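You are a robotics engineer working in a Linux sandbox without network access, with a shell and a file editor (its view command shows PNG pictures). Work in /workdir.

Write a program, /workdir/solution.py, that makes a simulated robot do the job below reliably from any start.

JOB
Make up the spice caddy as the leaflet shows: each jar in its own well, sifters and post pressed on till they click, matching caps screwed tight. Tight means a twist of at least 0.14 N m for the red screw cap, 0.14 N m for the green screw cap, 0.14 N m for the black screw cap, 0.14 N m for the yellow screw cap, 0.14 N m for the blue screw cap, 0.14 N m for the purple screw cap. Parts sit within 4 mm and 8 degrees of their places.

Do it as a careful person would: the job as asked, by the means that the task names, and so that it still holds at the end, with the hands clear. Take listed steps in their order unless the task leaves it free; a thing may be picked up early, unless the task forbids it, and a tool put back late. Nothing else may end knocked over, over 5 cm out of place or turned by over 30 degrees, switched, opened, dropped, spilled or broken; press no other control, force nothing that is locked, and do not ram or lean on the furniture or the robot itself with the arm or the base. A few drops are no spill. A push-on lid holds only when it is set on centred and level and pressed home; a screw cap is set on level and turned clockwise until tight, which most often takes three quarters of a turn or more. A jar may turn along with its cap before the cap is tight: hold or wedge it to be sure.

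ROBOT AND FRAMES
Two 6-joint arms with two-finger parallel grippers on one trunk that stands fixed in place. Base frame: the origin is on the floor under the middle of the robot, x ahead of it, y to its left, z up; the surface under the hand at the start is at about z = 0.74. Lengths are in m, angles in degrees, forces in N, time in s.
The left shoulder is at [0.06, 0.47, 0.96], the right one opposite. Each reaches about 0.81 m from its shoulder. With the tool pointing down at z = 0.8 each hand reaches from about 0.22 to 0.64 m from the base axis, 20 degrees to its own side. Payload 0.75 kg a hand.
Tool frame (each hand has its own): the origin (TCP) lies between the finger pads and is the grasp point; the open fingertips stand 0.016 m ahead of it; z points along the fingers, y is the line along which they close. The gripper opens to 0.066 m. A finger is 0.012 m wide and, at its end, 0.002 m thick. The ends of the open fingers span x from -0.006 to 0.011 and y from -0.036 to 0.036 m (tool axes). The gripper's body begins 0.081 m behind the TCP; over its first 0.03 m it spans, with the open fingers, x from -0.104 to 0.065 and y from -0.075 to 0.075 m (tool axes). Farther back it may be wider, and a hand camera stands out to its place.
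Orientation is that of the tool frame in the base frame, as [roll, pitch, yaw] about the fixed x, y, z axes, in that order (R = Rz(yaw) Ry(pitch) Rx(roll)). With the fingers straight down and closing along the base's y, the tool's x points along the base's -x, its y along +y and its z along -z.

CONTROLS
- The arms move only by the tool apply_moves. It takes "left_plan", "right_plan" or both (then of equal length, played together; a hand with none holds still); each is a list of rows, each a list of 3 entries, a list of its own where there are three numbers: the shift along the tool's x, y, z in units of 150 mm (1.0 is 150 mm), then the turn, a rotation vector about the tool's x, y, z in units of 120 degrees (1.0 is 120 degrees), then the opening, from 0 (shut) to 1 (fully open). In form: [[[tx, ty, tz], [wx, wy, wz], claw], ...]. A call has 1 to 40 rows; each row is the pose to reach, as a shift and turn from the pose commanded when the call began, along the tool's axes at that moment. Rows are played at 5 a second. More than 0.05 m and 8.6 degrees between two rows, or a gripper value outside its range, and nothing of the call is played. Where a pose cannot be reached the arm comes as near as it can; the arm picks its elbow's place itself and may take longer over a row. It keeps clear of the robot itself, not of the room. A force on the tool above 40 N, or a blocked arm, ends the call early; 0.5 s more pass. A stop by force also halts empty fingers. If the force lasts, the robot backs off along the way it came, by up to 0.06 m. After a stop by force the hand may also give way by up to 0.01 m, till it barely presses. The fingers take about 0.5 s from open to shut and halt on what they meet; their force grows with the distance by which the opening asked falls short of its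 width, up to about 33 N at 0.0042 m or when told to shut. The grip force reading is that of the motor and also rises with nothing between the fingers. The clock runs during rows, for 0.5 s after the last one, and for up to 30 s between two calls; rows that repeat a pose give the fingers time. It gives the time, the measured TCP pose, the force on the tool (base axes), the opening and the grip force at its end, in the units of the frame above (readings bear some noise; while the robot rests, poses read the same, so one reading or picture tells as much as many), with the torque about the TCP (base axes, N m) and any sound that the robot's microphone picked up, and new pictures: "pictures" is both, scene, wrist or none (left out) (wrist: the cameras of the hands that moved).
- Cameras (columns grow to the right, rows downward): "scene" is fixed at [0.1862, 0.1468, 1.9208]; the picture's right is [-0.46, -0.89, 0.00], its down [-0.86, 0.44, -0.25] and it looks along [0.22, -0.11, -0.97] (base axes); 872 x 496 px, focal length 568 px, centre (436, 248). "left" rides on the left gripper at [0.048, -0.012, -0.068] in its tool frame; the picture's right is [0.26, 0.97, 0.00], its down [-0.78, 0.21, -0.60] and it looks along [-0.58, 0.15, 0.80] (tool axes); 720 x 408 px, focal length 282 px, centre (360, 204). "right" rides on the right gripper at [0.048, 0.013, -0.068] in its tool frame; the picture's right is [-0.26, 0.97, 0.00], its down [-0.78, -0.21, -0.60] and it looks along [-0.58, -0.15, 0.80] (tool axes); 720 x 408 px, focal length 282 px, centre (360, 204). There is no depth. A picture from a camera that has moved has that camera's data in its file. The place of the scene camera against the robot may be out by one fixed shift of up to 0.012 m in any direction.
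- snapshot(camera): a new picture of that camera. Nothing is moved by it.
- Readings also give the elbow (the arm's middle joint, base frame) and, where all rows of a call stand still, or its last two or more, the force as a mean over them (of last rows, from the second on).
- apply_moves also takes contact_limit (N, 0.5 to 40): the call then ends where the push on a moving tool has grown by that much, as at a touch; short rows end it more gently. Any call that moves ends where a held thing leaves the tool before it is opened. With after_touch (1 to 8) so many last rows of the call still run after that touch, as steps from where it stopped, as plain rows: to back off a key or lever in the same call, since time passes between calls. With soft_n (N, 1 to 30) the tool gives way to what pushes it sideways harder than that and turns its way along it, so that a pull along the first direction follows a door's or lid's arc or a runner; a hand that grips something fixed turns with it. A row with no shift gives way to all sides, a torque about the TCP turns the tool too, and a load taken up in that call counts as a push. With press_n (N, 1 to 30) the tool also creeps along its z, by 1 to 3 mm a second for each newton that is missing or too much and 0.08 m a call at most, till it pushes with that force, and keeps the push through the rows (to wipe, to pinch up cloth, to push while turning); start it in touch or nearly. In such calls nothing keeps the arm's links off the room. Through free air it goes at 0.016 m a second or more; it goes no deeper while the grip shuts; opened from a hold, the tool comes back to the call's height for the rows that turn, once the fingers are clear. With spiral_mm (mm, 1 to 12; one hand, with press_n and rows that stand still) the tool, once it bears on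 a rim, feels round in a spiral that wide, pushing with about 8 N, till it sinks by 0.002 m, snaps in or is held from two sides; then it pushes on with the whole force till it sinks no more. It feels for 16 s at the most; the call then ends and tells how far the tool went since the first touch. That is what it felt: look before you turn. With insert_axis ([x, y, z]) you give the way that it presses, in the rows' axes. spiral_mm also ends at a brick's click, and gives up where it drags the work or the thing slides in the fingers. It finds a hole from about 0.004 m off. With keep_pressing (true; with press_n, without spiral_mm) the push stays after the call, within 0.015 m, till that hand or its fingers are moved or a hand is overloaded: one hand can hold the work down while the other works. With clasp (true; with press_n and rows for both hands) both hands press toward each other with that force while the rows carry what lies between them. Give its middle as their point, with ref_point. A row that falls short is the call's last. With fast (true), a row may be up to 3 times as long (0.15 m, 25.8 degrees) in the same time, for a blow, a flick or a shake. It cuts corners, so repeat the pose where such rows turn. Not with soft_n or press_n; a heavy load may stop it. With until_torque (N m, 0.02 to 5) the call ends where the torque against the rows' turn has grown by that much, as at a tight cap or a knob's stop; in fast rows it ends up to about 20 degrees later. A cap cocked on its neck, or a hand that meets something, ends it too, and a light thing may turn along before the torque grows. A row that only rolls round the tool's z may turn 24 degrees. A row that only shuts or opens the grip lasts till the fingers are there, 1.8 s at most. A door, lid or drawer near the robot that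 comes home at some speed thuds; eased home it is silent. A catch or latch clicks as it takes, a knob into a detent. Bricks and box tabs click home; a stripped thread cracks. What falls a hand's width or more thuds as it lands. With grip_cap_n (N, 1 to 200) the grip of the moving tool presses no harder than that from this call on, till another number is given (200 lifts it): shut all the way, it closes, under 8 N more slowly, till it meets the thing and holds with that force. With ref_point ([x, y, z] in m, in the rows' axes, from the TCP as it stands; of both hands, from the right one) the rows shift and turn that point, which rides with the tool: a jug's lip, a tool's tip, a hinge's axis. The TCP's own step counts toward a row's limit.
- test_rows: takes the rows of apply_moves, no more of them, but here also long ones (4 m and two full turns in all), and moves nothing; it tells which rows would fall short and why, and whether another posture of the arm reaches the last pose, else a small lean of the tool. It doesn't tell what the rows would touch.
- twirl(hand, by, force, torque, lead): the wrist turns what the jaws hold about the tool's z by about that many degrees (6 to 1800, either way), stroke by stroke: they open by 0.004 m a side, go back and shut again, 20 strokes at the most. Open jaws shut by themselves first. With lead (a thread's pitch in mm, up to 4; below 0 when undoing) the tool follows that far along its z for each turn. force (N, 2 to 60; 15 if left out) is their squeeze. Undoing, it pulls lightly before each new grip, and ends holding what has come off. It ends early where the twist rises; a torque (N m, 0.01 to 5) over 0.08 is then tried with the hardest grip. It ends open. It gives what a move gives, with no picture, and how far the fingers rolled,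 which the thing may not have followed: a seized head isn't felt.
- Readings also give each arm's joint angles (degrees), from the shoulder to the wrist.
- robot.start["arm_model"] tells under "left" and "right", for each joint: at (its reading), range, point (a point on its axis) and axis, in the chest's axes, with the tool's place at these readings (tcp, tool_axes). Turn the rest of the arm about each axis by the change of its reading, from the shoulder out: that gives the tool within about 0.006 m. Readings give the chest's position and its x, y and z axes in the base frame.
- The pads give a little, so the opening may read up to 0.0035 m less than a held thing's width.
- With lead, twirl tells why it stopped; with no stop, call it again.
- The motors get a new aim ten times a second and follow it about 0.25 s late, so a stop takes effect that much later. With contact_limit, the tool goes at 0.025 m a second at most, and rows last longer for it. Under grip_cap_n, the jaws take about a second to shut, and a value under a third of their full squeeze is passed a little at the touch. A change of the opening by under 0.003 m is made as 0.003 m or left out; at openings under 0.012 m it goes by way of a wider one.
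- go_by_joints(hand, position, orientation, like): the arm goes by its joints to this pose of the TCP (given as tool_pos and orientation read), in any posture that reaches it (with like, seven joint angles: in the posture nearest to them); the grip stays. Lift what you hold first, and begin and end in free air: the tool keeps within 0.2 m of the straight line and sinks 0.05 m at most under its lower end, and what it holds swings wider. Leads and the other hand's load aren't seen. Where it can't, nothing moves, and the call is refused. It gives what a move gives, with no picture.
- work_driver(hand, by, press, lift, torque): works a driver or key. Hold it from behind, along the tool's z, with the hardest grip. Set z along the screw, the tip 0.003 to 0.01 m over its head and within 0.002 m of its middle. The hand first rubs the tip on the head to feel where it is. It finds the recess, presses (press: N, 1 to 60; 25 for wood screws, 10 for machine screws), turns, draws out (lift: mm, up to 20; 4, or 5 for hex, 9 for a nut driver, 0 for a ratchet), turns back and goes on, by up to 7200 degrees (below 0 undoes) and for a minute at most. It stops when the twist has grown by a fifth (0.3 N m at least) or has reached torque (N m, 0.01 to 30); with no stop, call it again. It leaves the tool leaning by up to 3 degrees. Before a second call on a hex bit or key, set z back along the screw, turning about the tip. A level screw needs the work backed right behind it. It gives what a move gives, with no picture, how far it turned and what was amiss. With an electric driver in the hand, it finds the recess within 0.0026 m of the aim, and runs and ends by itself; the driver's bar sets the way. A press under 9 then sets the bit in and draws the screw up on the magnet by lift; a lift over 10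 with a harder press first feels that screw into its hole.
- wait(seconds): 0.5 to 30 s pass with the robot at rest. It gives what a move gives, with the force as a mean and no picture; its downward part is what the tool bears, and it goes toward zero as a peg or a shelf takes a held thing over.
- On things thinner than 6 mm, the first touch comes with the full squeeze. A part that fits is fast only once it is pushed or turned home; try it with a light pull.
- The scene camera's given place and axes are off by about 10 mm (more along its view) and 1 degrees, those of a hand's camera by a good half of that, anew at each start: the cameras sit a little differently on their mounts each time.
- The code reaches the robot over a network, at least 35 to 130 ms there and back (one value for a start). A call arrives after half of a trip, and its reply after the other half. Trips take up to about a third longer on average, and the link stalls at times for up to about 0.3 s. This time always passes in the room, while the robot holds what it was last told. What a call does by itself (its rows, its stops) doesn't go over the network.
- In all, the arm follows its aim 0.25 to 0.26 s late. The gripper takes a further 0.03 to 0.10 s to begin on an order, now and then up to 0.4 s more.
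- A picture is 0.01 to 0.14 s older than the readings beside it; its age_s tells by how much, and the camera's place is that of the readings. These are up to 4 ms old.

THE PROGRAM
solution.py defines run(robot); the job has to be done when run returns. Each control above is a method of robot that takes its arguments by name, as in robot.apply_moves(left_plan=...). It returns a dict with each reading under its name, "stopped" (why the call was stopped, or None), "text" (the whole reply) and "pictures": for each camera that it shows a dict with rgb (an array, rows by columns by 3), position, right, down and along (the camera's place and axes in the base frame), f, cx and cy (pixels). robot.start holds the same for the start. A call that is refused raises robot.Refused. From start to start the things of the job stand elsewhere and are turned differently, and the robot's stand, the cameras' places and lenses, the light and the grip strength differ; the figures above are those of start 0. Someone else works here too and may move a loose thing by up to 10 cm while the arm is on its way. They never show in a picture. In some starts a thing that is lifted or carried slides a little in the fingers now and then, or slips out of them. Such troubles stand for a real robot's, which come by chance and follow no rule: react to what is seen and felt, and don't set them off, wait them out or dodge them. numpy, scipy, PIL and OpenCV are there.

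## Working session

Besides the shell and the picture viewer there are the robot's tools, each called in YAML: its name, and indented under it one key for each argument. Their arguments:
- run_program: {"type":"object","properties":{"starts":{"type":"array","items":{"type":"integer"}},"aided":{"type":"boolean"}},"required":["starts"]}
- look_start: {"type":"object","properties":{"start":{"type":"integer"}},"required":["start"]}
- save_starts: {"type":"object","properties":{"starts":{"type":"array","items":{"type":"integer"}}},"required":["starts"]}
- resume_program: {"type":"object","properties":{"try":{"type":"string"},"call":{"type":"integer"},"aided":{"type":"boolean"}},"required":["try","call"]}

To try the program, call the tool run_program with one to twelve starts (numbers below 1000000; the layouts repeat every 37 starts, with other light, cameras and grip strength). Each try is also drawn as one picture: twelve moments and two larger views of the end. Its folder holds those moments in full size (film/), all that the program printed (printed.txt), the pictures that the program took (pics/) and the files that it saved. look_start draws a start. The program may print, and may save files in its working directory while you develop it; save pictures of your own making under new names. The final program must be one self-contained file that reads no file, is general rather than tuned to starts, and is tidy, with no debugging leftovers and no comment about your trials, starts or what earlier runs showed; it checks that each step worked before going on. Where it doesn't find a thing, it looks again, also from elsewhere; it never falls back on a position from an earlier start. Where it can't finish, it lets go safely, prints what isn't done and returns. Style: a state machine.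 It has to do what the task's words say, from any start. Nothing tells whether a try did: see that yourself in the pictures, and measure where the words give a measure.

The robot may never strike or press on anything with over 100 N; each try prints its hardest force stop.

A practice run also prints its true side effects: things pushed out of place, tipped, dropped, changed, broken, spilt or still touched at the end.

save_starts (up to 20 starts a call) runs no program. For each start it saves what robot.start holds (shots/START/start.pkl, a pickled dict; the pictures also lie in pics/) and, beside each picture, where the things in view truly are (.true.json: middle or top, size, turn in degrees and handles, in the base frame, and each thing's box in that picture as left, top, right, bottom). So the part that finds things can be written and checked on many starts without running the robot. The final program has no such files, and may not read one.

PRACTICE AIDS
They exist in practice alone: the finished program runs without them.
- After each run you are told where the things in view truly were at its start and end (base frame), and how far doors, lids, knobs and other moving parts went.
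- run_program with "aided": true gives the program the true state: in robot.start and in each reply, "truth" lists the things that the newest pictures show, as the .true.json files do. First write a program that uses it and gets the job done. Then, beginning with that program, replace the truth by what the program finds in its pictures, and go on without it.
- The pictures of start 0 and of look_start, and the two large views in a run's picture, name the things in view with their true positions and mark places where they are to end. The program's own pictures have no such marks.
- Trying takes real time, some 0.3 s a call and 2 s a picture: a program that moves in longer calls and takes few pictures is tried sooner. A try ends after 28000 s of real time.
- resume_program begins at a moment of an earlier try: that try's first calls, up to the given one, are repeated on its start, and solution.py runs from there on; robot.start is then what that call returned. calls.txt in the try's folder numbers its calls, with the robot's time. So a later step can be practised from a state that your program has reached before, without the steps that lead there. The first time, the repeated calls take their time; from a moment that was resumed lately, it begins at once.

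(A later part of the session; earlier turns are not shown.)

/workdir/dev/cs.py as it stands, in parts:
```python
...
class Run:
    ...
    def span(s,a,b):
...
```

```bash
cd /workdir; cat src/d_find.py src/g_scout.py
```

```text
# ---------------------------------------------------------------- finding parts

def word_poses(view, kind, name, homography, level):
    """Poses of a part that put its print where a word is seen, given the print's direction that runs level."""
    layout = next(layout for word, layout in prints_of(kind, name) if word == name)[:3] @ turn(2, level)
    homography, pitch, reach = homography @ turn(2, level), norm(layout[:, 0]), 0.6 * stencil(name)[1][0]
    rays = view.rays(mapped(homography, [(-reach, 0), (reach, 0)]))
    if rays[:, 2].max() > -0.1:
        return []
    first, last = rays / -rays[:, 2:]
    middle = view.camera[:3, 3] + (first + last) * reach * pitch / norm(last - first)
    across, slopes = unit(last - first), rad(np.arange(-45, 136, 3))[:, None]
    downs = np.cos(slopes) * np.cross(across, UP) - np.sin(slopes) * UP
    pixels = view.project(inv(view.camera), np.r_[[middle], middle + downs * pitch])
    miss = norm(pixels[1:] - pixels[0] - homography[:2, 1], axis=1) / norm(homography[:2, 1])
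    likely = (miss < 0.35) & (miss <= np.roll(miss, 1)) & (miss < np.roll(miss, -1))
    if kind != "jar":
        likely &= slopes[:, 0] < rad(50)
    a, b = unit(layout[:, :2].T)
    on_part = inv(frame(np.c_[a, b, np.cross(a, b)], layout[:, 2]))
    return [frame(np.c_[across, down, np.cross(across, down)], middle) @ on_part for down in downs[likely]]


def explained(view, pixel, parts):
    """Whether a print of one of the parts lies at this pixel."""
    spots = [(p.pose @ layout)[:3, 2] for p in parts for _, layout in prints_of(p.kind, p.name)]
    return bool(spots) and norm(view.project(inv(view.camera), spots) - pixel, axis=1).min() < 7


def level_map(view, middle, pitch, half):
    """The map from a level grid round a point to the picture, and which cells are seen well."""
    layout = print_at(middle, (1, 0, 0), (0, 1, 0), pitch)
    homography = view.lens @ inv(view.camera)[:3] @ layout
    x, y, z = middle - view.camera[:3, 3]
    x, y = x + pitch * np.arange(-half[0], half[0] + 1), y + pitch * np.arange(-half[1], half[1] + 1)[:, None]
    ahead = x * view.camera[0, 2] + y * view.camera[1, 2] + z * view.camera[2, 2] > 0
    return homography, ahead & (x * x + y * y < 3 * z * z) & (cut_out(view.free * 255, homography, half) > 250)


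def peaks_in(scores, least, apart):
    """Rows and columns of the local maxima above least, the best first."""
    tops = np.argwhere((scores > least) & (scores >= cv2.dilate(scores, np.ones((apart, apart)))))
    return tops[np.argsort(-scores[tuple(tops.T)])]


def sifter_guesses(view):
    """(score, pixel, pose) for each dark spot that eight others surround evenly, at whatever slant."""
    shade = np.log(cv2.GaussianBlur(view.grey, (3, 3), 0.5) + 0.004)
    dark = cv2.morphologyEx(shade, cv2.MORPH_BLACKHAT, np.ones((13, 13)))
    cores = np.uint8(dark > np.maximum(0.35, 0.5 * cv2.dilate(dark, np.ones((5, 5)))))
    _, _, stats, spots = cv2.connectedComponentsWithStats(cores, connectivity=4)
    spots, guesses = spots[(stats[:, 4] > 2) & (stats[:, 2:4].max(1) < 24)], []
    for middle in spots if len(spots) > 8 else ():
        ring = (spots - middle)[np.argsort(norm(spots - middle, axis=1))[1:9]]
        round_ring = ring @ np.linalg.cholesky(inv(ring.T @ ring / 4 + 0.01 * np.eye(2))) @ (1, -1j)
        order = np.argsort(np.angle(round_ring))
        score = abs(np.fft.fft(round_ring[order])[1]) / 8
        if score > 0.99:
            holes = np.c_[DOT_SPOTS / 1000, np.full(9, SIFTER_TOP)]
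            _, turns, origins, _ = cv2.solvePnPGeneric(holes, np.r_[[middle], middle + ring[order]], view.lens, None,
                                                       flags=cv2.SOLVEPNP_IPPE)
            poses = [view.camera @ from_twist(np.r_[spin, origin].ravel()) for spin, origin in zip(turns, origins)]
            guesses += [(pose[2, 2] + ring.std() / 10, middle, pose) for pose in poses if np.isfinite(pose).all()]
    return guesses


def guesses_in(view, kind, name):
    """(score, pixel, pose) for each place in a view where the part's print seems to be."""
    if kind == "sifter":
        view.dots = sifter_guesses(view) if view.dots is None else view.dots
        return view.dots
    view.words = read_words(view.grey) if view.words is None else view.words
    return [(score - (level > 0), homography[:2, 2], pose)
            for score, word, homography in view.words if word == name or kind == "caddy"
            for level in rad(range(0, 360, 360 if kind == "caddy" else 45))
            for pose in word_poses(view, kind, word, homography, level)]


def credible(fit):
    """Whether the fit is that of a real part which rests on something."""
    return (fit.witnesses >= 2 and fit.outline > 0.56 and (fit.prints > 0.7 or fit.kind == "post")
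            and -0.005 < floor_of(fit.kind, fit.pose) < 0.135)


def find_caddy(view):
    """The fit of the caddy to one view, or None."""
    for _, _, pose in guesses_in(view, "caddy", ""):
        fit = Fit([view], "caddy", "", pose, (25, 10, 3))
        if fit.prints > 2.4:
            return fit
    return None


def find_by_print(views, kind, name, others):
    """The best supported fit of a jar, cap or sifter that is none of the other parts."""
    guesses = sorted(((score, view, pixel, pose) for view in views
                      for score, pixel, pose in guesses_in(view, kind, name)), key=lambda g: -g[0])
    fits, tried = [], 0
    for _, view, pixel, pose in guesses:
        if not -0.03 < floor_of(kind, pose) < 0.14 or explained(view, pixel, others + fits):
            continue
        fit = Fit([view], kind, name, pose, (4, 3))
        if fit.prints > 0.4:
            tried += 1
            fit = Fit(views, kind, name, fit.pose, (14, 6, 3, 2))
            apart = [norm(centre_of(kind, fit.pose) - centre_of(p.kind, p.pose)) for p in others]
            if credible(fit) and min(apart, default=1) > 0.02:
                fits.append(fit)
        if tried > 12 or (fits and kind == "sifter"):
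            break
    return max(fits, key=by_support, default=None)


MAP_MIDDLE, MAP_PITCH, MAP_HALF = np.array([0.52, 0.1]), 0.004, (100, 180)


def table_map(views, height, parts, edges=None):
    """Log colours of a level plane: the median of the views, without the parts and cut to the table."""
    layers = []
    for view in views:
        homography, seen = level_map(view, np.r_[MAP_MIDDLE, TABLE + height], MAP_PITCH, MAP_HALF)
        covered = np.zeros_like(view.free)
        for part in parts:
            pixels = view.project(inv(view.camera) @ part.pose, hull_of(part.kind))
            cv2.fillConvexPoly(covered, cv2.convexHull(np.int32(pixels)), 255)
        layer = np.minimum(cut_out(cv2.blur(view.rgb, (3, 3)), homography, MAP_HALF), 254)
        layer[~seen | (cut_out(covered, homography, MAP_HALF) > 0)] = 255
        layers.append(layer)
    layers = np.sort(layers, 0)
    count = (layers < 255).sum(0, keepdims=True)
    colours = np.take_along_axis(layers, np.maximum(count - 1, 0) // 2, 0)[0]
    blank = count[0, :, :, 0] == 0
    if edges:
        y, x = (np.indices(blank.shape).T * MAP_PITCH + (MAP_MIDDLE - np.multiply(MAP_HALF, MAP_PITCH))[::-1]).T
        blank |= (x < edges[0]) | (y > edges[1] + 0.01) | (y < edges[1] - TABLE_WIDTH + 0.02)
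    colours[blank] = np.median(colours[~blank], 0)
    return np.log(np.float32(colours) + 3)


def best_places(image, yaws, score_of, count, apart):
    """The (score, pose on the table) at which score_of peaks on the table map, turned by each yaw."""
    half, maps = (max(MAP_HALF),) * 2, []
    for yaw in yaws:
        to_map = slide(*MAP_HALF) @ turn(2, yaw)
        turned = cv2.warpAffine(image, (to_map @ slide(-half[0], -half[1]))[:2], (2 * half[0] + 1,) * 2,
                                flags=cv2.INTER_LINEAR | cv2.WARP_INVERSE_MAP, borderMode=cv2.BORDER_REPLICATE)
        maps.append(cut_out(score_of(turned), slide(*half) @ turn(2, -yaw), MAP_HALF))
    best, which = np.max(maps, 0), np.argmax(maps, 0)
    return [(best[row, column],
             frame(turn(2, yaws[which[row, column]]),
                   np.r_[MAP_MIDDLE + (np.array([column, row]) - MAP_HALF) * MAP_PITCH, TABLE]))
            for row, column in peaks_in(best, 0, apart)[:count]]


def patch(image, x, y, size_x, size_y):
    """At each cell, the mean over a rectangle whose middle lies (x, y) m away."""
    x, y, size_x, size_y = np.int32(np.round(np.array([x, y, size_x, size_y]) / MAP_PITCH))
    return np.roll(cv2.blur(image, (size_x | 1, size_y | 1)), (-y, -x), (0, 1))


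def find_table_edges(views, parts):
    """The x of the table's front edge and the y of the wall at its left, which its right edge tells too."""
    colours = table_map(views, 0, parts)
    wood = colours[..., 0] - colours[..., 2]
    ahead, leftward = np.median(np.diff(wood[70:290], axis=1), 0), np.median(np.diff(wood[:, 50:150], axis=0), 1)
    edges = []
    for axis, low, high, steps in ((0, 0.13, 0.38, ahead),
                                   (1, 0.56, 0.81, np.roll(leftward, round(TABLE_WIDTH / MAP_PITCH)) - leftward)):
        places = MAP_MIDDLE[axis] + (np.arange(len(steps)) + 0.5 - MAP_HALF[axis]) * MAP_PITCH
        steps = np.maximum(steps, 1e-6) * ((places > low) & (places < high))
        top = np.convolve(steps, (1, 1, 1), "same").argmax()
        edges.append(np.average(places[top - 1:top + 2], weights=steps[top - 1:top + 2]))
    return edges


def find_pads(colours):
    """The poses of the mat and the board, which the parts may lie on."""
    def framed(image):
        sides = [patch(image, *(out * (PAD_HALF + 0.005)), *size) - patch(image, *(out * (PAD_HALF - 0.005)), *size)
                 for out in np.r_[np.eye(2), -np.eye(2)] for size in [(1 - abs(out)) * PAD_HALF * 1.8]]
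        return sum(np.sqrt(norm(side, axis=2)) for side in sides) / 4
    hues = colours - 0.6 * colours.mean(2, keepdims=True)
    return [pose for score, pose in best_places(hues, rad(np.arange(-21, 22, 1.5)), framed, 2, 111) if score > 0.3]


def find_leaflet(colours):
    """The pose of the middle of the leaflet's lower edge."""
    def pale_behind(image):
        return patch(image, 0.005, 0, 0, 2 * LEAFLET_HALF[1]) - patch(image, -0.005, 0, 0, 2 * LEAFLET_HALF[1])
    places = best_places(colours[..., 2] - 0.7 * colours[..., 0], rad(np.arange(-21, 22, 1.5)), pale_behind, 30, 21)
    return next((pose for _, pose in places if 0.6 < pose[0, 3] < 0.88 and -0.2 < pose[1, 3] < 0.25), None)


def fit_post(views, guesses):
    """The best fit of the post from some guesses, each taken either way round."""
    about = frame(turn(0, np.pi), UP * POST_TOP)
    for reaches in ((10, 8, 6, 4, 3), (6, 4, 3, 2)):
        best = max((Fit(views, "post", "", pose, reaches) for guess in guesses for pose in (guess, guess @ about)),
                   key=by_support)
        guesses = [best.pose @ shift(z=along) for along in (-0.005, 0.005)]
    return best


def find_post(views, others, edges):
    """The best supported fit of the post, found as a lying dumbbell or a raised knob, redder than the table."""
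    def dumbbell(image):
        inside = (patch(image, 0, 0, 0.09, 0.012) + patch(image, 0.058, 0, 0.026, 0.026)
                  + patch(image, -0.058, 0, 0.026, 0.026))
        around = sum(patch(image, 0, 0.022 * side, 0.09, 0.008) + patch(image, 0.088 * side, 0, 0.02, 0.026)
                     for side in (1, -1))
        return inside / 3 - around / 4

    def knob(image):
        return patch(image, 0, 0, 0.022, 0.022) - patch(image, 0, 0, 0.08, 0.08)

    lying = [frame(turn(1, np.pi / 2), UP * 0.02) @ shift(z=along - POST_TOP / 2) for along in (-0.014, 0, 0.014)]
    stances = (0.022, range(0, 180, 5), dumbbell, lying), (0.133, [0], knob, [shift(z=PAD / 2)])
    for height, yaws, shape, guesses in stances:
        colours = table_map(views, height, others, edges)
        redness = colours[..., 0] - colours[..., 1]
        redness = np.clip((redness - np.median(redness) - 0.03) / 0.1, 0, 1)
        for _, place in best_places(redness, rad(yaws), shape, 3, 9):
            near = sorted(views, key=lambda v: norm(carry(v.camera, UP * 0.15) - place[:3, 3]))[:10]
            best = fit_post(near, place @ guesses)
            if credible(best):
                return best
    return None
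# ---------------------------------------------------------------- looking around

MOST_VIEWS = 60
CADDY_STRAYS = (0.4, 0.4, 1.0, 0.2, 0.2, 0.03)
SLIPS = (((-8, -4, 0, 4, 8), (0,), (0, .004, .008)),
         ((0,), (0,), (.012, .015, .018, .021, .024)),
         ((-24, -12, 0, 12, 24), (-.006, 0, .006), (-.004, .004, .012, .02)))


def glances(points):
    """Points to be seen, each from four sides: the points and the directions to see them from."""
    sides = unit(turn(2, np.arange(4) * np.pi / 2 + np.pi / 4)[:, :, 0] + UP * 0.9)
    return np.repeat(points, 4, 0), np.tile(sides, (len(points), 1))


def features_of(part):
    """The points that tell a part's pose, and the directions to see them from."""
    if part.kind == "jar":
        faces = spun(part.pose, 4)
        points = np.r_[grid((-.016, 0, .016), (-LABEL_OUT,), (LABEL_HEIGHT,)), grid((-.014, .014), (.01,), (JAR_TOP,))]
        return carry(faces, points).reshape(-1, 3), np.repeat(unit(1.1 * UP - faces[:, :3, 1]), len(points), 0)
    if part.kind == "caddy":
        points, sides = glances(np.array([(part.pose @ layout)[:3, 2] for _, layout in prints_of("caddy", "")]))
    else:
        points, sides = glances(carry(part.pose, hull_of(part.kind)[::5]))
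    return points, unit(sides + 0.7 * UP)


def sight_of(view, cameras, points, sides, free):
    """How well cameras like the view's, at these poses, would show each point from its side."""
    pixels = np.int32(np.clip(view.project(inv(cameras), points), 0, np.array(free.shape[::-1]) - 1))
    rays = cameras[:, None, :3, 3] - points
    distance = norm(rays, axis=2)
    facing = np.maximum(0, (rays * sides).sum(2) / distance)
    return free[pixels[..., 1], pixels[..., 0]] * facing ** 4 * np.minimum(1, 0.18 / distance) ** 3


def vantages(room, arm, targets, seen, lowest, near, haste):
    """Postures from which the arm's camera adds most to what the seen views show of the targets."""
    (points, sides), chance, count, load = targets, room.chance, 2500, load_of(arm)
    shown = sum((sight_of(v, v.camera[None], points, sides, v.free)[0] for v in seen), np.zeros(len(points)))
    wanted, free = np.exp(-3 * (shown - shown.min())), cv2.erode(arm.last_view.free, np.ones((21, 21)))
    picked = chance.choice(len(points), count, p=wanted / wanted.sum())
    ways = unit(sides[picked] + chance.normal(0, 0.35, (count, 3)))
    eyes = points[picked] + ways * chance.uniform(0.14, 0.3, (count, 1))
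    rotations = pointing(*chance.uniform((-np.pi, 0, -np.pi), (np.pi, rad(40), np.pi), (count, 3)).T)
    poses = frame(rotations, eyes - rotations @ arm.mount[:3, 3])
    poses[:, 2, 3] = np.maximum(poses[:, 2, 3], lowest)
    joints = arm.joints_for(poses)
    joints = joints[(joint_room(joints) > rad(6)) & (abs(joints[:, 3]) < rad(70))][:500]
    gains = sight_of(arm.last_view, arm.tool_at(joints) @ arm.mount, points, sides, free) @ wanted
    joints = joints[np.argsort(-gains / (1 + haste * abs(joints - near).max(1)))][:150]
    return joints[room.clearance(arm, joints, WIDEST, load=load) > 0.025][:4]


def slips_of(arm, pitches, shifts, depths):
    """How the held part may sit in the tool after a slip."""
    spin, cant = rad({"cap": (10, 0), "jar": (0, 7)}.get(arm.held.kind, (0, 0)))
    return [frame(turn(1, pitch) @ turn(0, k * cant), (x, 0, z)) @ arm.in_hand @ frame(turn(2, k * spin))
            for pitch, x, z, k in grid(rad(pitches), shifts, depths, (-1, 0, 1) if spin or cant else (0,))]


def borne_out(fit):
    """Whether the views show the part where the fit has it."""
    if fit.kind == "caddy":
        return fit.prints > (1.4 if fit.moved < 0.005 else 2.4)
    prints = fit.prints / fit.prints_due if fit.prints_due else 0.5
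    return (fit.edges + 2.3) / (fit.edges_due + 5) + 0.35 * prints > 0.69


class Scout:
    """Moves the arms about the room and keeps what is known of it up to date."""

    def __init__(self, room, arms):
        self.room, self.arms, self.at_work = room, arms, set(arms)
        self.views, self.sightings, self.caddy_astray = [], [], False

    def unseen(self):
        return [p for p in self.room.loose if p.pose is None and all(arm.held is not p for arm in self.arms)]

    def missing(self):
        return [p for p in self.unseen() if not p.given_up]

    def lowest(self):
        """How low a hand may cross the table."""
        lost = [p for p in self.unseen() if p.last_seen is not None]
        return max([(TALLEST + 0.12) * self.caddy_astray]
                   + [TABLE + PAD + min(HEIGHTS[p.kind] + 0.05, 0.175) for p in self.unseen()]
                   + [min(p.last_seen[2] + HEIGHTS[p.kind] / 2 + 0.04, 0.99) for p in lost])

    def park(self, arm):
        if arm in self.at_work:
            rest = frame(pointing(0), arm.shoulder * (1, 0.93, 1) + (0.24, 0, 0.07))
            self.follow_route(arm, arm.joints_for(rest))
            self.at_work.remove(arm)

    def follow_route(self, arm, joints):
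        path = route(self.room, arm, joints, self.lowest())
        if path is None:
            raise Trouble("there is no clear way")
        arm.follow(path)
        arm.resync()

    def travel(self, arm, joints):
        """Takes an arm to a posture, the other one being out of its way."""
        for other in self.arms:
            if other is not arm:
                self.park(other)
        self.at_work.add(arm)
        self.follow_route(arm, joints)

    def look(self, arm, targets, seen, near=None, haste=0.15):
        """A new view that adds to the seen ones."""
        for joints in vantages(self.room, arm, targets, seen, self.lowest(), arm.read if near is None else near, haste):
            if route(self.room, arm, joints, self.lowest()) is not None:
                self.travel(arm, joints)
                break
        view = arm.view()
        if arm.held:
            view.mask(load_of(arm))
        return view

    def calibrate_on_caddy(self, arm):
        """Views the caddy from all round, to learn where it is and what the arm's readings are out by."""
        caddy, seen, count = self.room.caddy, [], 0
        while count < 8:
            if len(seen) > 20:
                raise Trouble("the caddy is not to be seen")
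            targets = features_of(caddy) if caddy.pose is not None else glances(grid((.42, .58), (-.1, .05, .2), (TABLE,)))
            seen.append(self.look(arm, targets, seen, haste=0.0))
            fit = find_caddy(seen[-1])
            if fit:
                count += 1
                self.sightings.append((0, fit.evidence[0]))
                guess = caddy.pose if caddy.pose is not None else on_table(fit.pose)
                caddy.pose, = calibrate(self.arms, [guess], self.sightings)
            D("cal", arm.side, fit and round(fit.prints, 1), deg(arm.read).round(), deg(arm.errors[:6]).round(1))  #D
        self.views += seen
        for view in self.views:
            view.place()

    def scan(self, arm, spots, count):
        """Adds views of those spots of the table that are open to view."""
        room = self.room
        covered = np.min([distance_to(p.kind, carry(inv(p.pose), spots)) for p in (room.caddy, room.leaflet)], 0) < 0
        for _ in range(0 if covered.all() else count):
            self.views = self.views[-MOST_VIEWS:] + [self.look(arm, glances(spots[~covered]), self.views)]

    def scan_side(self, arm, count):
        across = np.arange(0.05, 0.69, 0.06) if arm.side == "left" else np.arange(0.05, -0.56, -0.06)
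        self.scan(arm, grid(np.arange(0.27, 0.76, 0.06), across, (TABLE + 0.03,)), count)

    def find_prints(self):
        for part in self.missing():
            others = [p for p in self.room.things() if p.kind != "leaflet"]
            fit = part.kind != "post" and find_by_print(self.views, part.kind, part.name, others)
            if fit:
                part.pose = self.room.settled(part.kind, fit.pose)
                D("found", part, fit)  #D

    def find_post(self):
        room, post = self.room, self.room.part("post", "")
        fit = post in self.missing() and find_post(self.views, room.things(), (room.front, room.wall))
        if fit:
            post.pose = room.settled("post", fit.pose)
            D("found", post, fit)  #D

    def map_room(self):
        """Calibrates on all the parts found so far and maps the table; gives whether pads and leaflet showed."""
        room, sightings = self.room, []
        parts = [p for p in room.things() if prints_of(p.kind, p.name)]
        fits = [Fit(self.views, p.kind, p.name, p.pose, spread=FLAT if p is room.caddy else LOOSE) for p in parts]
        for index, fit in enumerate(fits):
            sightings += [(index, e.of_prints()) for e in fit.evidence if e.prints > 0.3]
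        for part, pose in zip(parts, calibrate(self.arms, [fit.pose for fit in fits], sightings)):
            part.pose = pose
        for view in self.views:
            view.place()
        room.front, room.wall = edges = find_table_edges(self.views, parts)
        colours = table_map(self.views, PAD, parts, edges)
        room.pads, leaflet = [Part("pad", pose=pose) for pose in find_pads(colours)], find_leaflet(colours)
        if leaflet is not None:
            room.leaflet.pose = leaflet
        for part in parts[1:]:
            part.pose = room.settled(part.kind, part.pose)
        D("room", np.round(edges, 3), len(room.pads), leaflet is not None and leaflet[:2, 3].round(3), room)  #D
        return leaflet is not None and len(room.pads) == 2

    def update(self, part, views, spread=RESTING):
        """Refines a part's pose if the views show it about where it was; gives the fit, else None."""
        prior = levelled(part.pose) if part.kind in ("sifter", "cap") and tilt_of(part.pose) < 8 else part.pose
        fit = best_fit(views, part, [prior], 9, spread)
        if not borne_out(fit):
            fit = best_fit(views, part, spun(prior, 36 if part.kind == "cap" else 1), 20, spread)
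        D(" update", part, fit, "moved", ((fit.pose - part.pose)[:3, 3] * 1e3).round(1))  #D
        if not borne_out(fit):
            return None
        if part.kind == "caddy":
            self.room.move_caddy(fit.pose)
        part.pose = fit.pose
        return fit

    def measure(self, arm, part, views, near, spread):
        """Adds views till the part is measured from two sides; gives whether it is there at all.

        A jar's outline alone is too vague to build on, so each of its fits begins anew.
        """
        prior = part.pose
        for _ in range(4):
            if part.kind == "jar":
                part.pose = prior
            views.append(self.look(arm, features_of(part), views, near, haste=0.6))
            fit = len(views) > 1 and self.update(part, views, spread)
            if fit and fit.witnesses > 1 and fit.prints >= {"caddy": 4.1, "jar": 0.5}.get(part.kind, 0):
                break
        return bool(fit)

    def seek_caddy(self, arm):
        """Looks round the caddy's last place from high up, and follows up any of its labels that shows."""
        room, views, likely = self.room, [], self.room.caddy.pose
        for _ in range(16):
            views.append(self.look(arm, features_of(Part("caddy", pose=likely)), views))
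            guesses = [on_table(pose) for view in views for _, _, pose in guesses_in(view, "caddy", "")
                       if (abs(to_twist(inv(room.caddy.pose) @ pose)) < CADDY_STRAYS).all()]
            fit = best_fit(views, room.caddy, guesses + [likely], 20, FLAT)
            D(" seek", len(guesses), fit)  #D
            if fit.prints > 3.4:
                room.move_caddy(fit.pose)
                self.caddy_astray = False
                return
            likely = fit.pose if fit.prints else shift(*room.chance.uniform(-0.08, 0.08, 2)) @ room.caddy.pose
        raise Trouble("the caddy is not where it was")

    def examine(self, arm, part, views=(), near=None, spread=RESTING):
        """Measures a part afresh; one that is not there, nor has gone along with the caddy, goes missing."""
        room, near = self.room, arm.read if near is None else near
        if not self.caddy_astray and self.measure(arm, part, list(views), near, spread):
            return
        if room.on_caddy(part) or self.caddy_astray:
            self.caddy_astray = True
            self.seek_caddy(arm)
            if self.measure(arm, part, [], near, spread):
                return
        if part in room.loose and not part.done:
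            part.lose()
        raise Trouble(f"the {part} is not where it was")

    def check_hold(self, arm):
        """Measures how the held part sits in the fingers; gives False if it hides its prints."""
        view, part = arm.view(), arm.held
        axis = unit(arm.in_hand[:3, 2] * (1, 0, 1))
        axes, before = view.tool @ frame(turn(1, np.arctan2(axis[0], axis[2]))), view.tool @ arm.in_hand
        due = evidence_of(view, part.kind, part.name, before, 2)
        if part.kind == "jar" and not due.prints_due and due.edges_due < 20:
            return False
        fit = max((best_fit([view], part, [before], reach, HELD, axes) for reach in (2, 6)), key=by_support)
        if fit.prints_due and not fit.prints:
            by_outline = best_fit([view], Part(part.kind), [before], 3, HELD, axes)
            turned = best_fit([view], part, spun(by_outline.pose, 72 if part.kind == "cap" else 1), 3, HELD, axes)
            fit = max(by_outline, turned, key=by_support) if turned.prints else by_outline
        for ranges in SLIPS:
            if fit.outline < 0.7 or not fit.witnesses:
                slipped = best_fit([view], part, view.tool @ slips_of(arm, *ranges), 6, HELD, axes)
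                fit = slipped if slipped.witnesses and slipped.support > fit.support + 0.2 else fit
        D(" hold", part, fit, "slid", (to_twist(inv(view.tool) @ fit.pose @ inv(arm.in_hand)) * np.repeat([57.3, 1e3], 3)).round(1), arm.width)  #D
        if not (fit.outline > 0.3 if part.kind == "post" else fit.witnesses and borne_out(fit)):
            raise Trouble(f"the {part} is not to be seen in the hand")
        arm.in_hand = inv(view.tool) @ fit.pose
        return part.kind == "post" or fit.prints > 0
```

```bash
cd /workdir; cat dev/mont.py; cat > dev/t403.py <<'E'
from cs import *
r=Run('032_start403')
vs=r.span(668,700)
print([(v.n) for v in vs])
ims=[]
for v in vs[:12]:
    im=np.ascontiguousarray(v.rgb[...,::-1]); cv2.putText(im,str(v.n),(3,20),0,.7,(0,255,255),2); ims.append(im)
while len(ims)%3: ims.append(ims[0]*0)
cv2.imwrite('/workdir/v/a.png',np.vstack([np.hstack(ims[i:i+3]) for i in range(0,len(ims),3)]))
for n in (672,673,674): print(r.replies[n-1]['text'][:700] if 'text' in r.replies[n-1] else r.replies[n-1])
E
cd dev; python3 t403.py
```

```text
import sys,cv2,numpy as np
def mont(files,out,cols=2,scale=1.0,crop=None):
    ims=[]
    for f in files:
        im=cv2.imread(f) if isinstance(f,str) else f
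        if crop: im=im[crop[1]:crop[3],crop[0]:crop[2]]
        if scale!=1: im=cv2.resize(im,None,fx=scale,fy=scale,interpolation=cv2.INTER_CUBIC if scale>1 else cv2.INTER_AREA)
        im=im.copy()
        if isinstance(f,str): cv2.putText(im,f[-32:],(3,12),0,0.4,(0,255,255),1)
        ims.append(im)
    h=max(i.shape[0] for i in ims);w=max(i.shape[1] for i in ims)
    rows=(len(ims)+cols-1)//cols
    M=np.zeros((rows*h,cols*w,3),np.uint8)
    for k,i in enumerate(ims):
        M[k//cols*h:k//cols*h+i.shape[0],k%cols*w:k%cols*w+i.shape[1]]=i
    cv2.imwrite(out,M)
if __name__=='__main__':
    mont(sys.argv[4:],sys.argv[1],int(sys.argv[2]),float(sys.argv[3]))
[np.int64(668), np.int64(670), np.int64(672), np.int64(679), np.int64(681), np.int64(683), np.int64(685), np.int64(686), np.int64(689), np.int64(691), np.int64(693), np.int64(694), np.int64(697), np.int64(699), np.int64(700)]
{'stopped': None, 'time': 980.4, 'left_tool_pos': [0.4762, 0.2122, 0.9466], 'left_orientation': [-166.7, -6.1, 123.4], 'left_contact_force': [-8.9, 4.5, -2.3], 'left_mean force': [-8.83, 4.15, -1.92], 'left_ft_torque': [0.01, -0.11, 0.09], 'left_width': 0.0365, 'left_gripper_force': 32.5, 'left_joint angles': [28.2, 37.4, 0.0, 56.8, 8.9, 97.4, -27.5], 'left_elbow': [0.2619, 0.3619, 1.1618], 'right_tool_pos': [0.2959, -0.4358, 1.0311], 'right_orientation': [178.6, 0.0, 175.5], 'right_contact_force': [0.5, 0.0, 0.2], 'right_mean force': [0.4, 0.09, 0.22], 'right_ft_torque': [-0.01, 0.02, 0.04], 'right_width': 0.0655, 'right_gripper_force': 0.0, 'right_joint angles': [7.1, -22.7, 0.0, 118.3, 1.4, 84.2, 11.4], 'right_elbow': [-0.001, -0.478, 1.26], "left joints allow a turn about the tool's z of": [140.0, -200.0], 'chest position': [0.0, 0.0001, 0.96], 'chest axes': [[1.0, 0.0, 0.0], [0.0, 1.0, 0.0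], [0.0, 0.0, 1.0]]}
{'stopped': 'stopped in row 7 (left hand): the held thing left the tool; the commanded pose is now the measured one', 'time': 982.9, 'left_tool_pos': [0.4562, 0.2675, 0.9328], 'left_orientation': [-160.7, 13.8, 166.2], 'left_contact_force': [1.9, -1.7, 0.5], 'left_ft_torque': [0.07, 0.07, 0.02], 'left_width': 0.0, 'left_gripper_force': 25.8, 'left_joint angles': [19.1, 11.4, 0.0, 103.5, 23.1, 51.9, -9.4], 'left_elbow': [0.1711, 0.431, 1.242], 'right_tool_pos': [0.2957, -0.4359, 1.031], 'right_orientation': [178.6, -0.1, 175.4], 'right_contact_force': [0.5, 0.0, -0.2], 'right_ft_torque': [0.04, -0.05, -0.02], 'right_width': 0.0655, 'right_gripper_force': 0.2, 'right_joint angles': [7.1, -22.7, 0.0, 118.3, 1.4, 84.3, 11.4], 'right_elbow': [-0.0009, -0.4768, 1.26], "left joints allow a turn about the tool's z of": [160.0, -180.0], 'chest position': [0.0, 0.0001, 0.96], 'chest axes': [[1.0, 0.0, 0.0], [0.0, 1.0, 0.0], [0.0, 0.0, 1.0]], 'stopped in row 7 (left hand)': 'the held thing left the tool; the commanded pose is now the measured one'}
{'stopped': None, 'time': 983.7, 'left_tool_pos': [0.4563, 0.2679, 0.9326], 'left_orientation': [-160.9, 13.8, 166.1], 'left_contact_force': [1.4, -1.5, 0.1], 'left_ft_torque': [0.0, 0.02, 0.01], 'left_width': 0.0, 'left_gripper_force': 25.4, 'left_joint angles': [19.1, 11.4, 0.0, 103.5, 22.9, 51.9, -9.4], 'left_elbow': [0.1711, 0.431, 1.242], 'right_tool_pos': [0.2956, -0.4359, 1.031], 'right_orientation': [178.6, -0.1, 175.4], 'right_contact_force': [-1.1, 1.1, 0.0], 'right_ft_torque': [-0.05, -0.05, 0.01], 'right_width': 0.0655, 'right_gripper_force': 0.0, 'right_joint angles': [7.1, -22.7, 0.0, 118.3, 1.4, 84.3, 11.4], 'right_elbow': [-0.0009, -0.4768, 1.26], "left joints allow a turn about the tool's z of": [160.0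, -180.0], 'chest position': [0.0, 0.0001, 0.96], 'chest axes': [[1.0, 0.0, 0.0], [0.0, 1.0, 0.0], [0.0, 0.0, 1.0]]}
```

View /workdir/v/a.png

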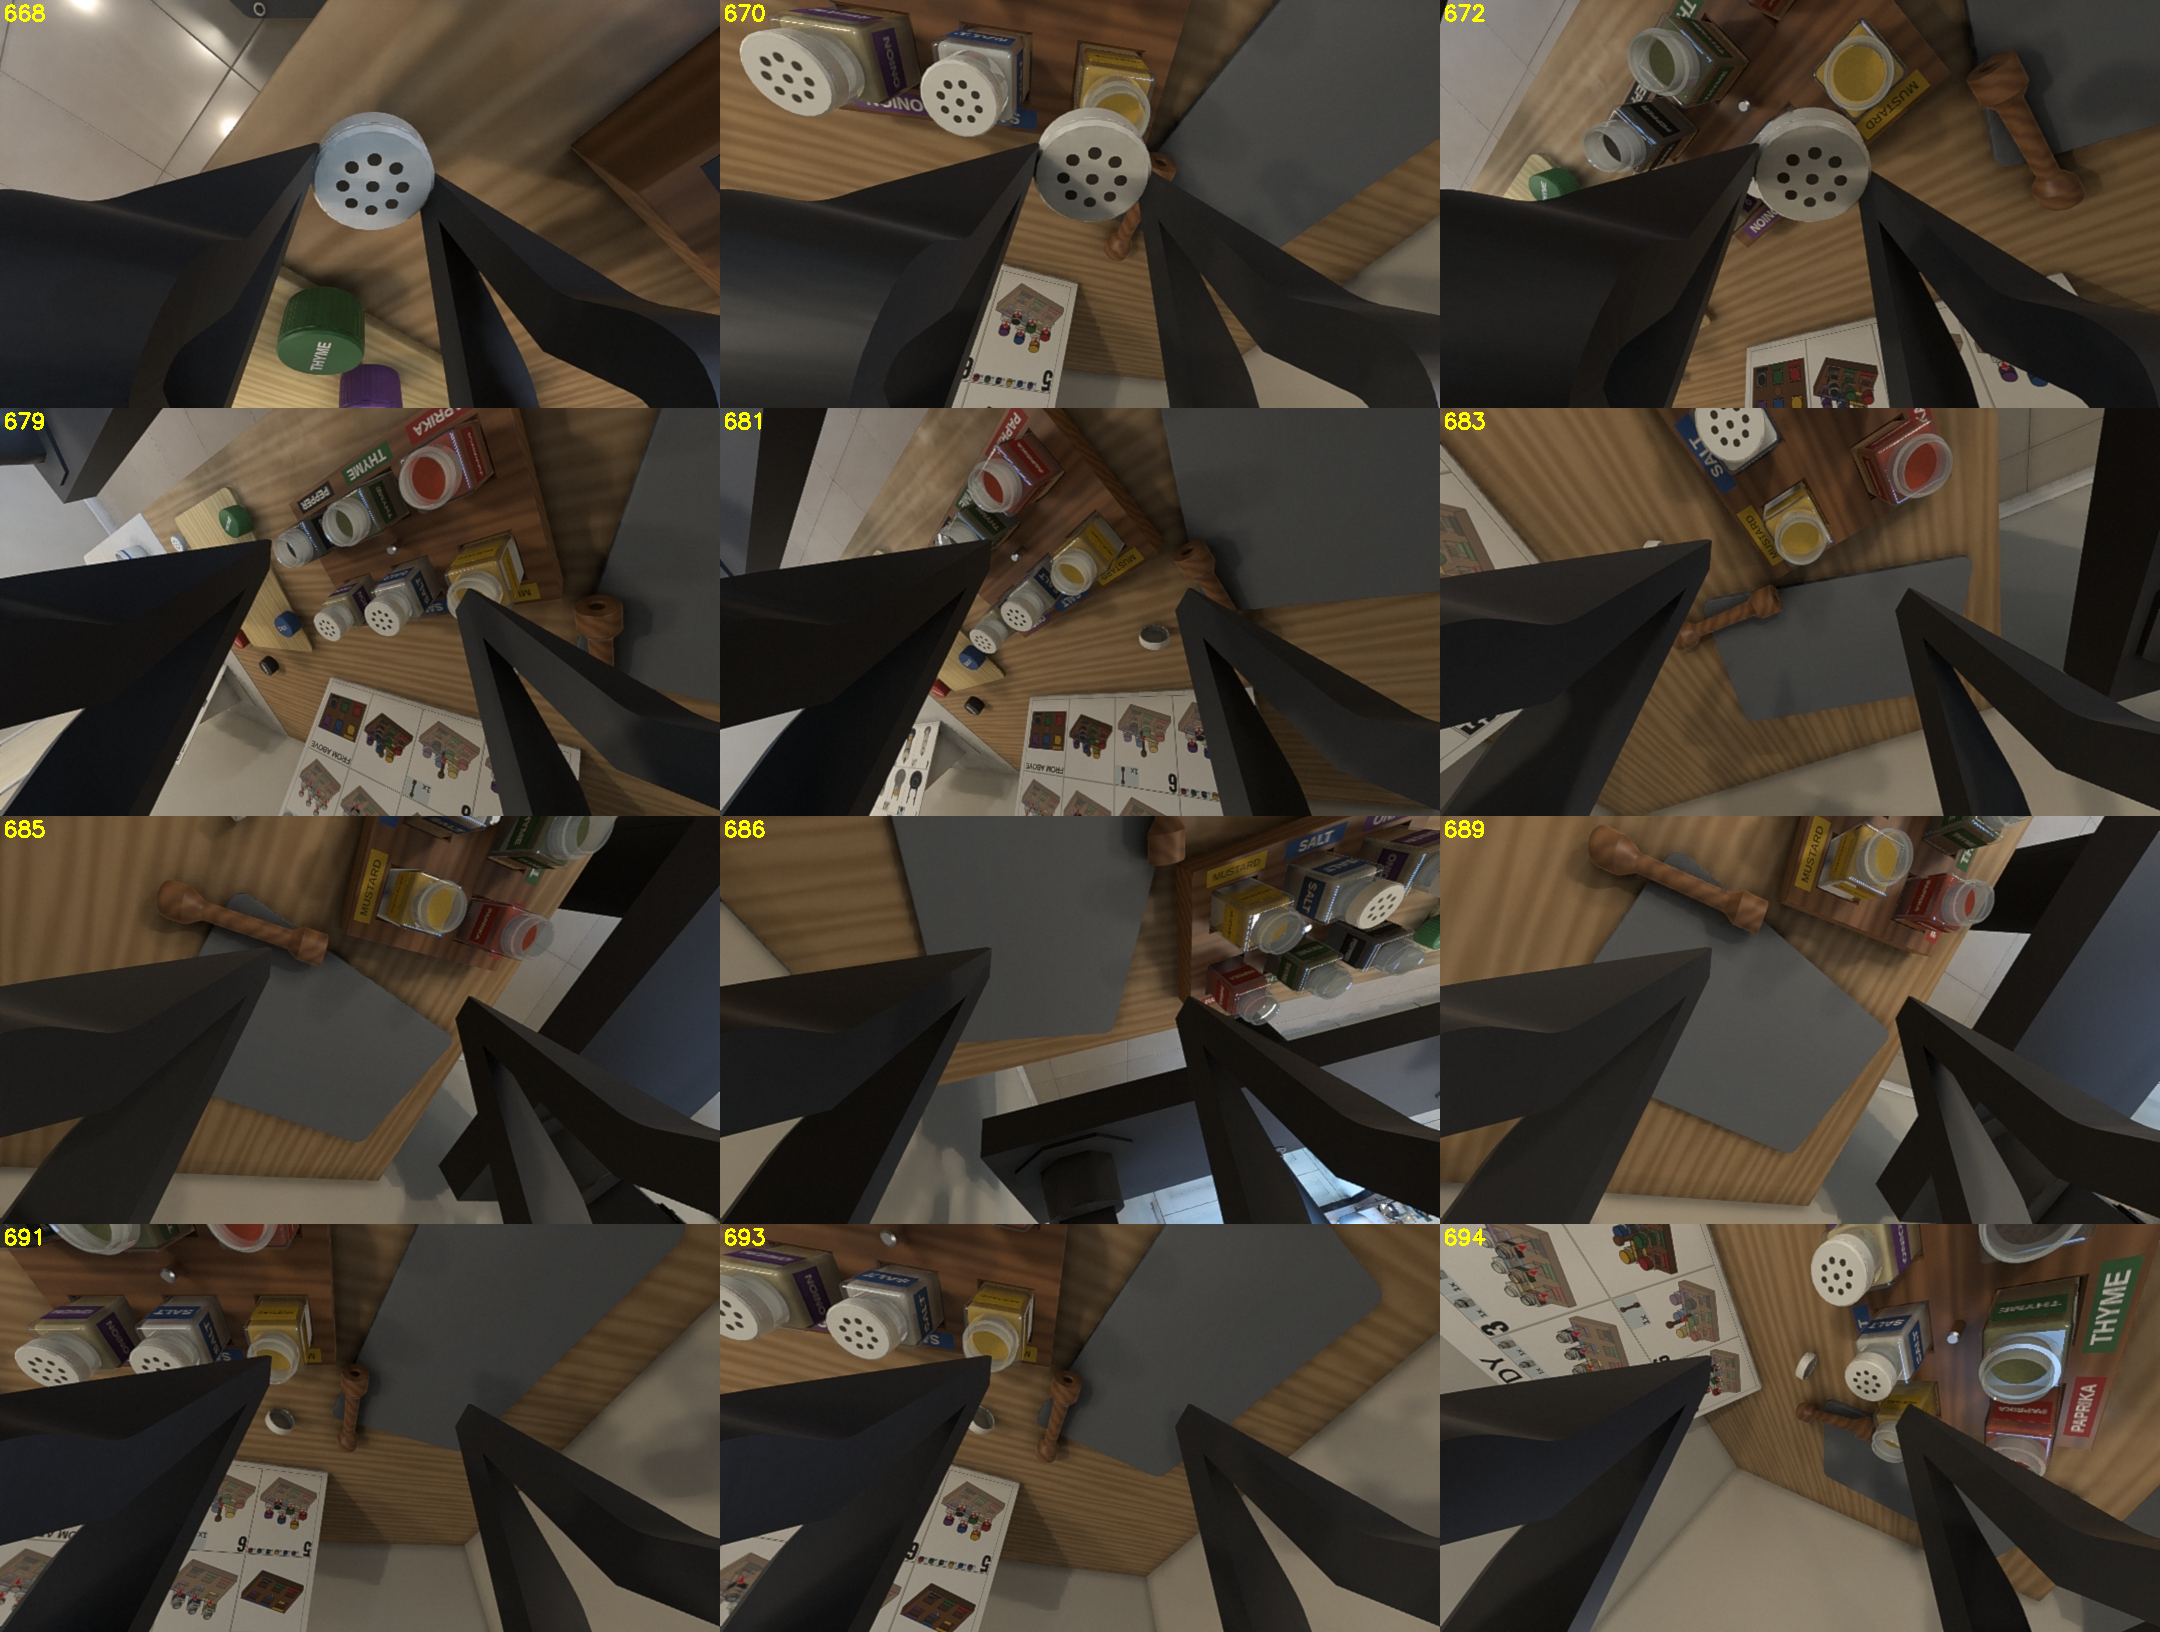

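```bash
cd /workdir; for d in runs/0[0-9][0-9]_start*; do [ -f $d/log.txt ] && { n=$(grep -c "STATE" $d/log.txt); l=$(grep "TROUBLE.*left the tool" $d/log.txt | cut -c1-60 | tr '\n' '|'); [ -n "$l" ] && echo "$d $n $l"; }; done | cut -c1-260; ls -d runs/0*_start* | wc -l; for d in runs/0[0-9][0-9]_start*; do [ -f $d/log.txt ] && [ $(grep -c "STATE" $d/log.txt) -gt 150 ] && echo $d; done | wc -l
```

```text
runs/016_start45 467 1722 2123 TROUBLE pepper cap stopped in row 8 (left hand): t|1942 2473 TROUBLE thyme cap stopped in row 8 (left hand): th|
runs/016_start48 407 1347 1882 TROUBLE salt cap stopped in row 10 (left hand): th|
runs/016_start54 590 1558 1815 TROUBLE pepper cap stopped in row 8 (left hand): t|
runs/018_start104 311 1751 2350 TROUBLE post stopped in row 1 (left hand): the hel|
runs/019_start110 314 423 678 TROUBLE onion jar stopped in row 4 (left hand): the |
runs/019_start113 304 157 311 TROUBLE post stopped in row 6 (left hand): the held |
runs/020_start121 261 1597 2349 TROUBLE post stopped in row 4 (left hand): the hel|
runs/021_start123 287 364 580 TROUBLE mustard jar stopped in row 4 (left hand): th|
runs/023_start203 254 388 619 TROUBLE pepper jar stopped in row 5 (left hand): the|
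runs/024_start212 273 1335 1839 TROUBLE post stopped in row 4 (left hand): the hel|
runs/024_start214 285 401 651 TROUBLE thyme jar stopped in row 4 (left hand): the |
runs/025_start216 283 115 236 TROUBLE post stopped in row 6 (left hand): the held |371 568 TROUBLE paprika jar stopped in row 4 (left hand): th|1494 2074 TROUBLE post stopped in row 4 (left hand): the hel|
runs/025_start223 266 454 710 TROUBLE paprika jar stopped in row 4 (left hand): th|
runs/029_start303 295 238 443 TROUBLE onion jar stopped in row 5 (left hand): the |
runs/029_start311 293 499 716 TROUBLE thyme jar stopped in row 4 (left hand): the |
runs/030_start317 272 1459 2009 TROUBLE post stopped in row 1 (left hand): the hel|
runs/032_start403 271 319 505 TROUBLE pepper jar stopped in row 4 (left hand): the|673 983 TROUBLE mustard sifter stopped in row 7 (left hand):|
runs/032_start405 273 1478 2144 TROUBLE post stopped in row 5 (left hand): the hel|
runs/032_start406 302 223 410 TROUBLE salt jar stopped in row 5 (left hand): the h|
169
132
```

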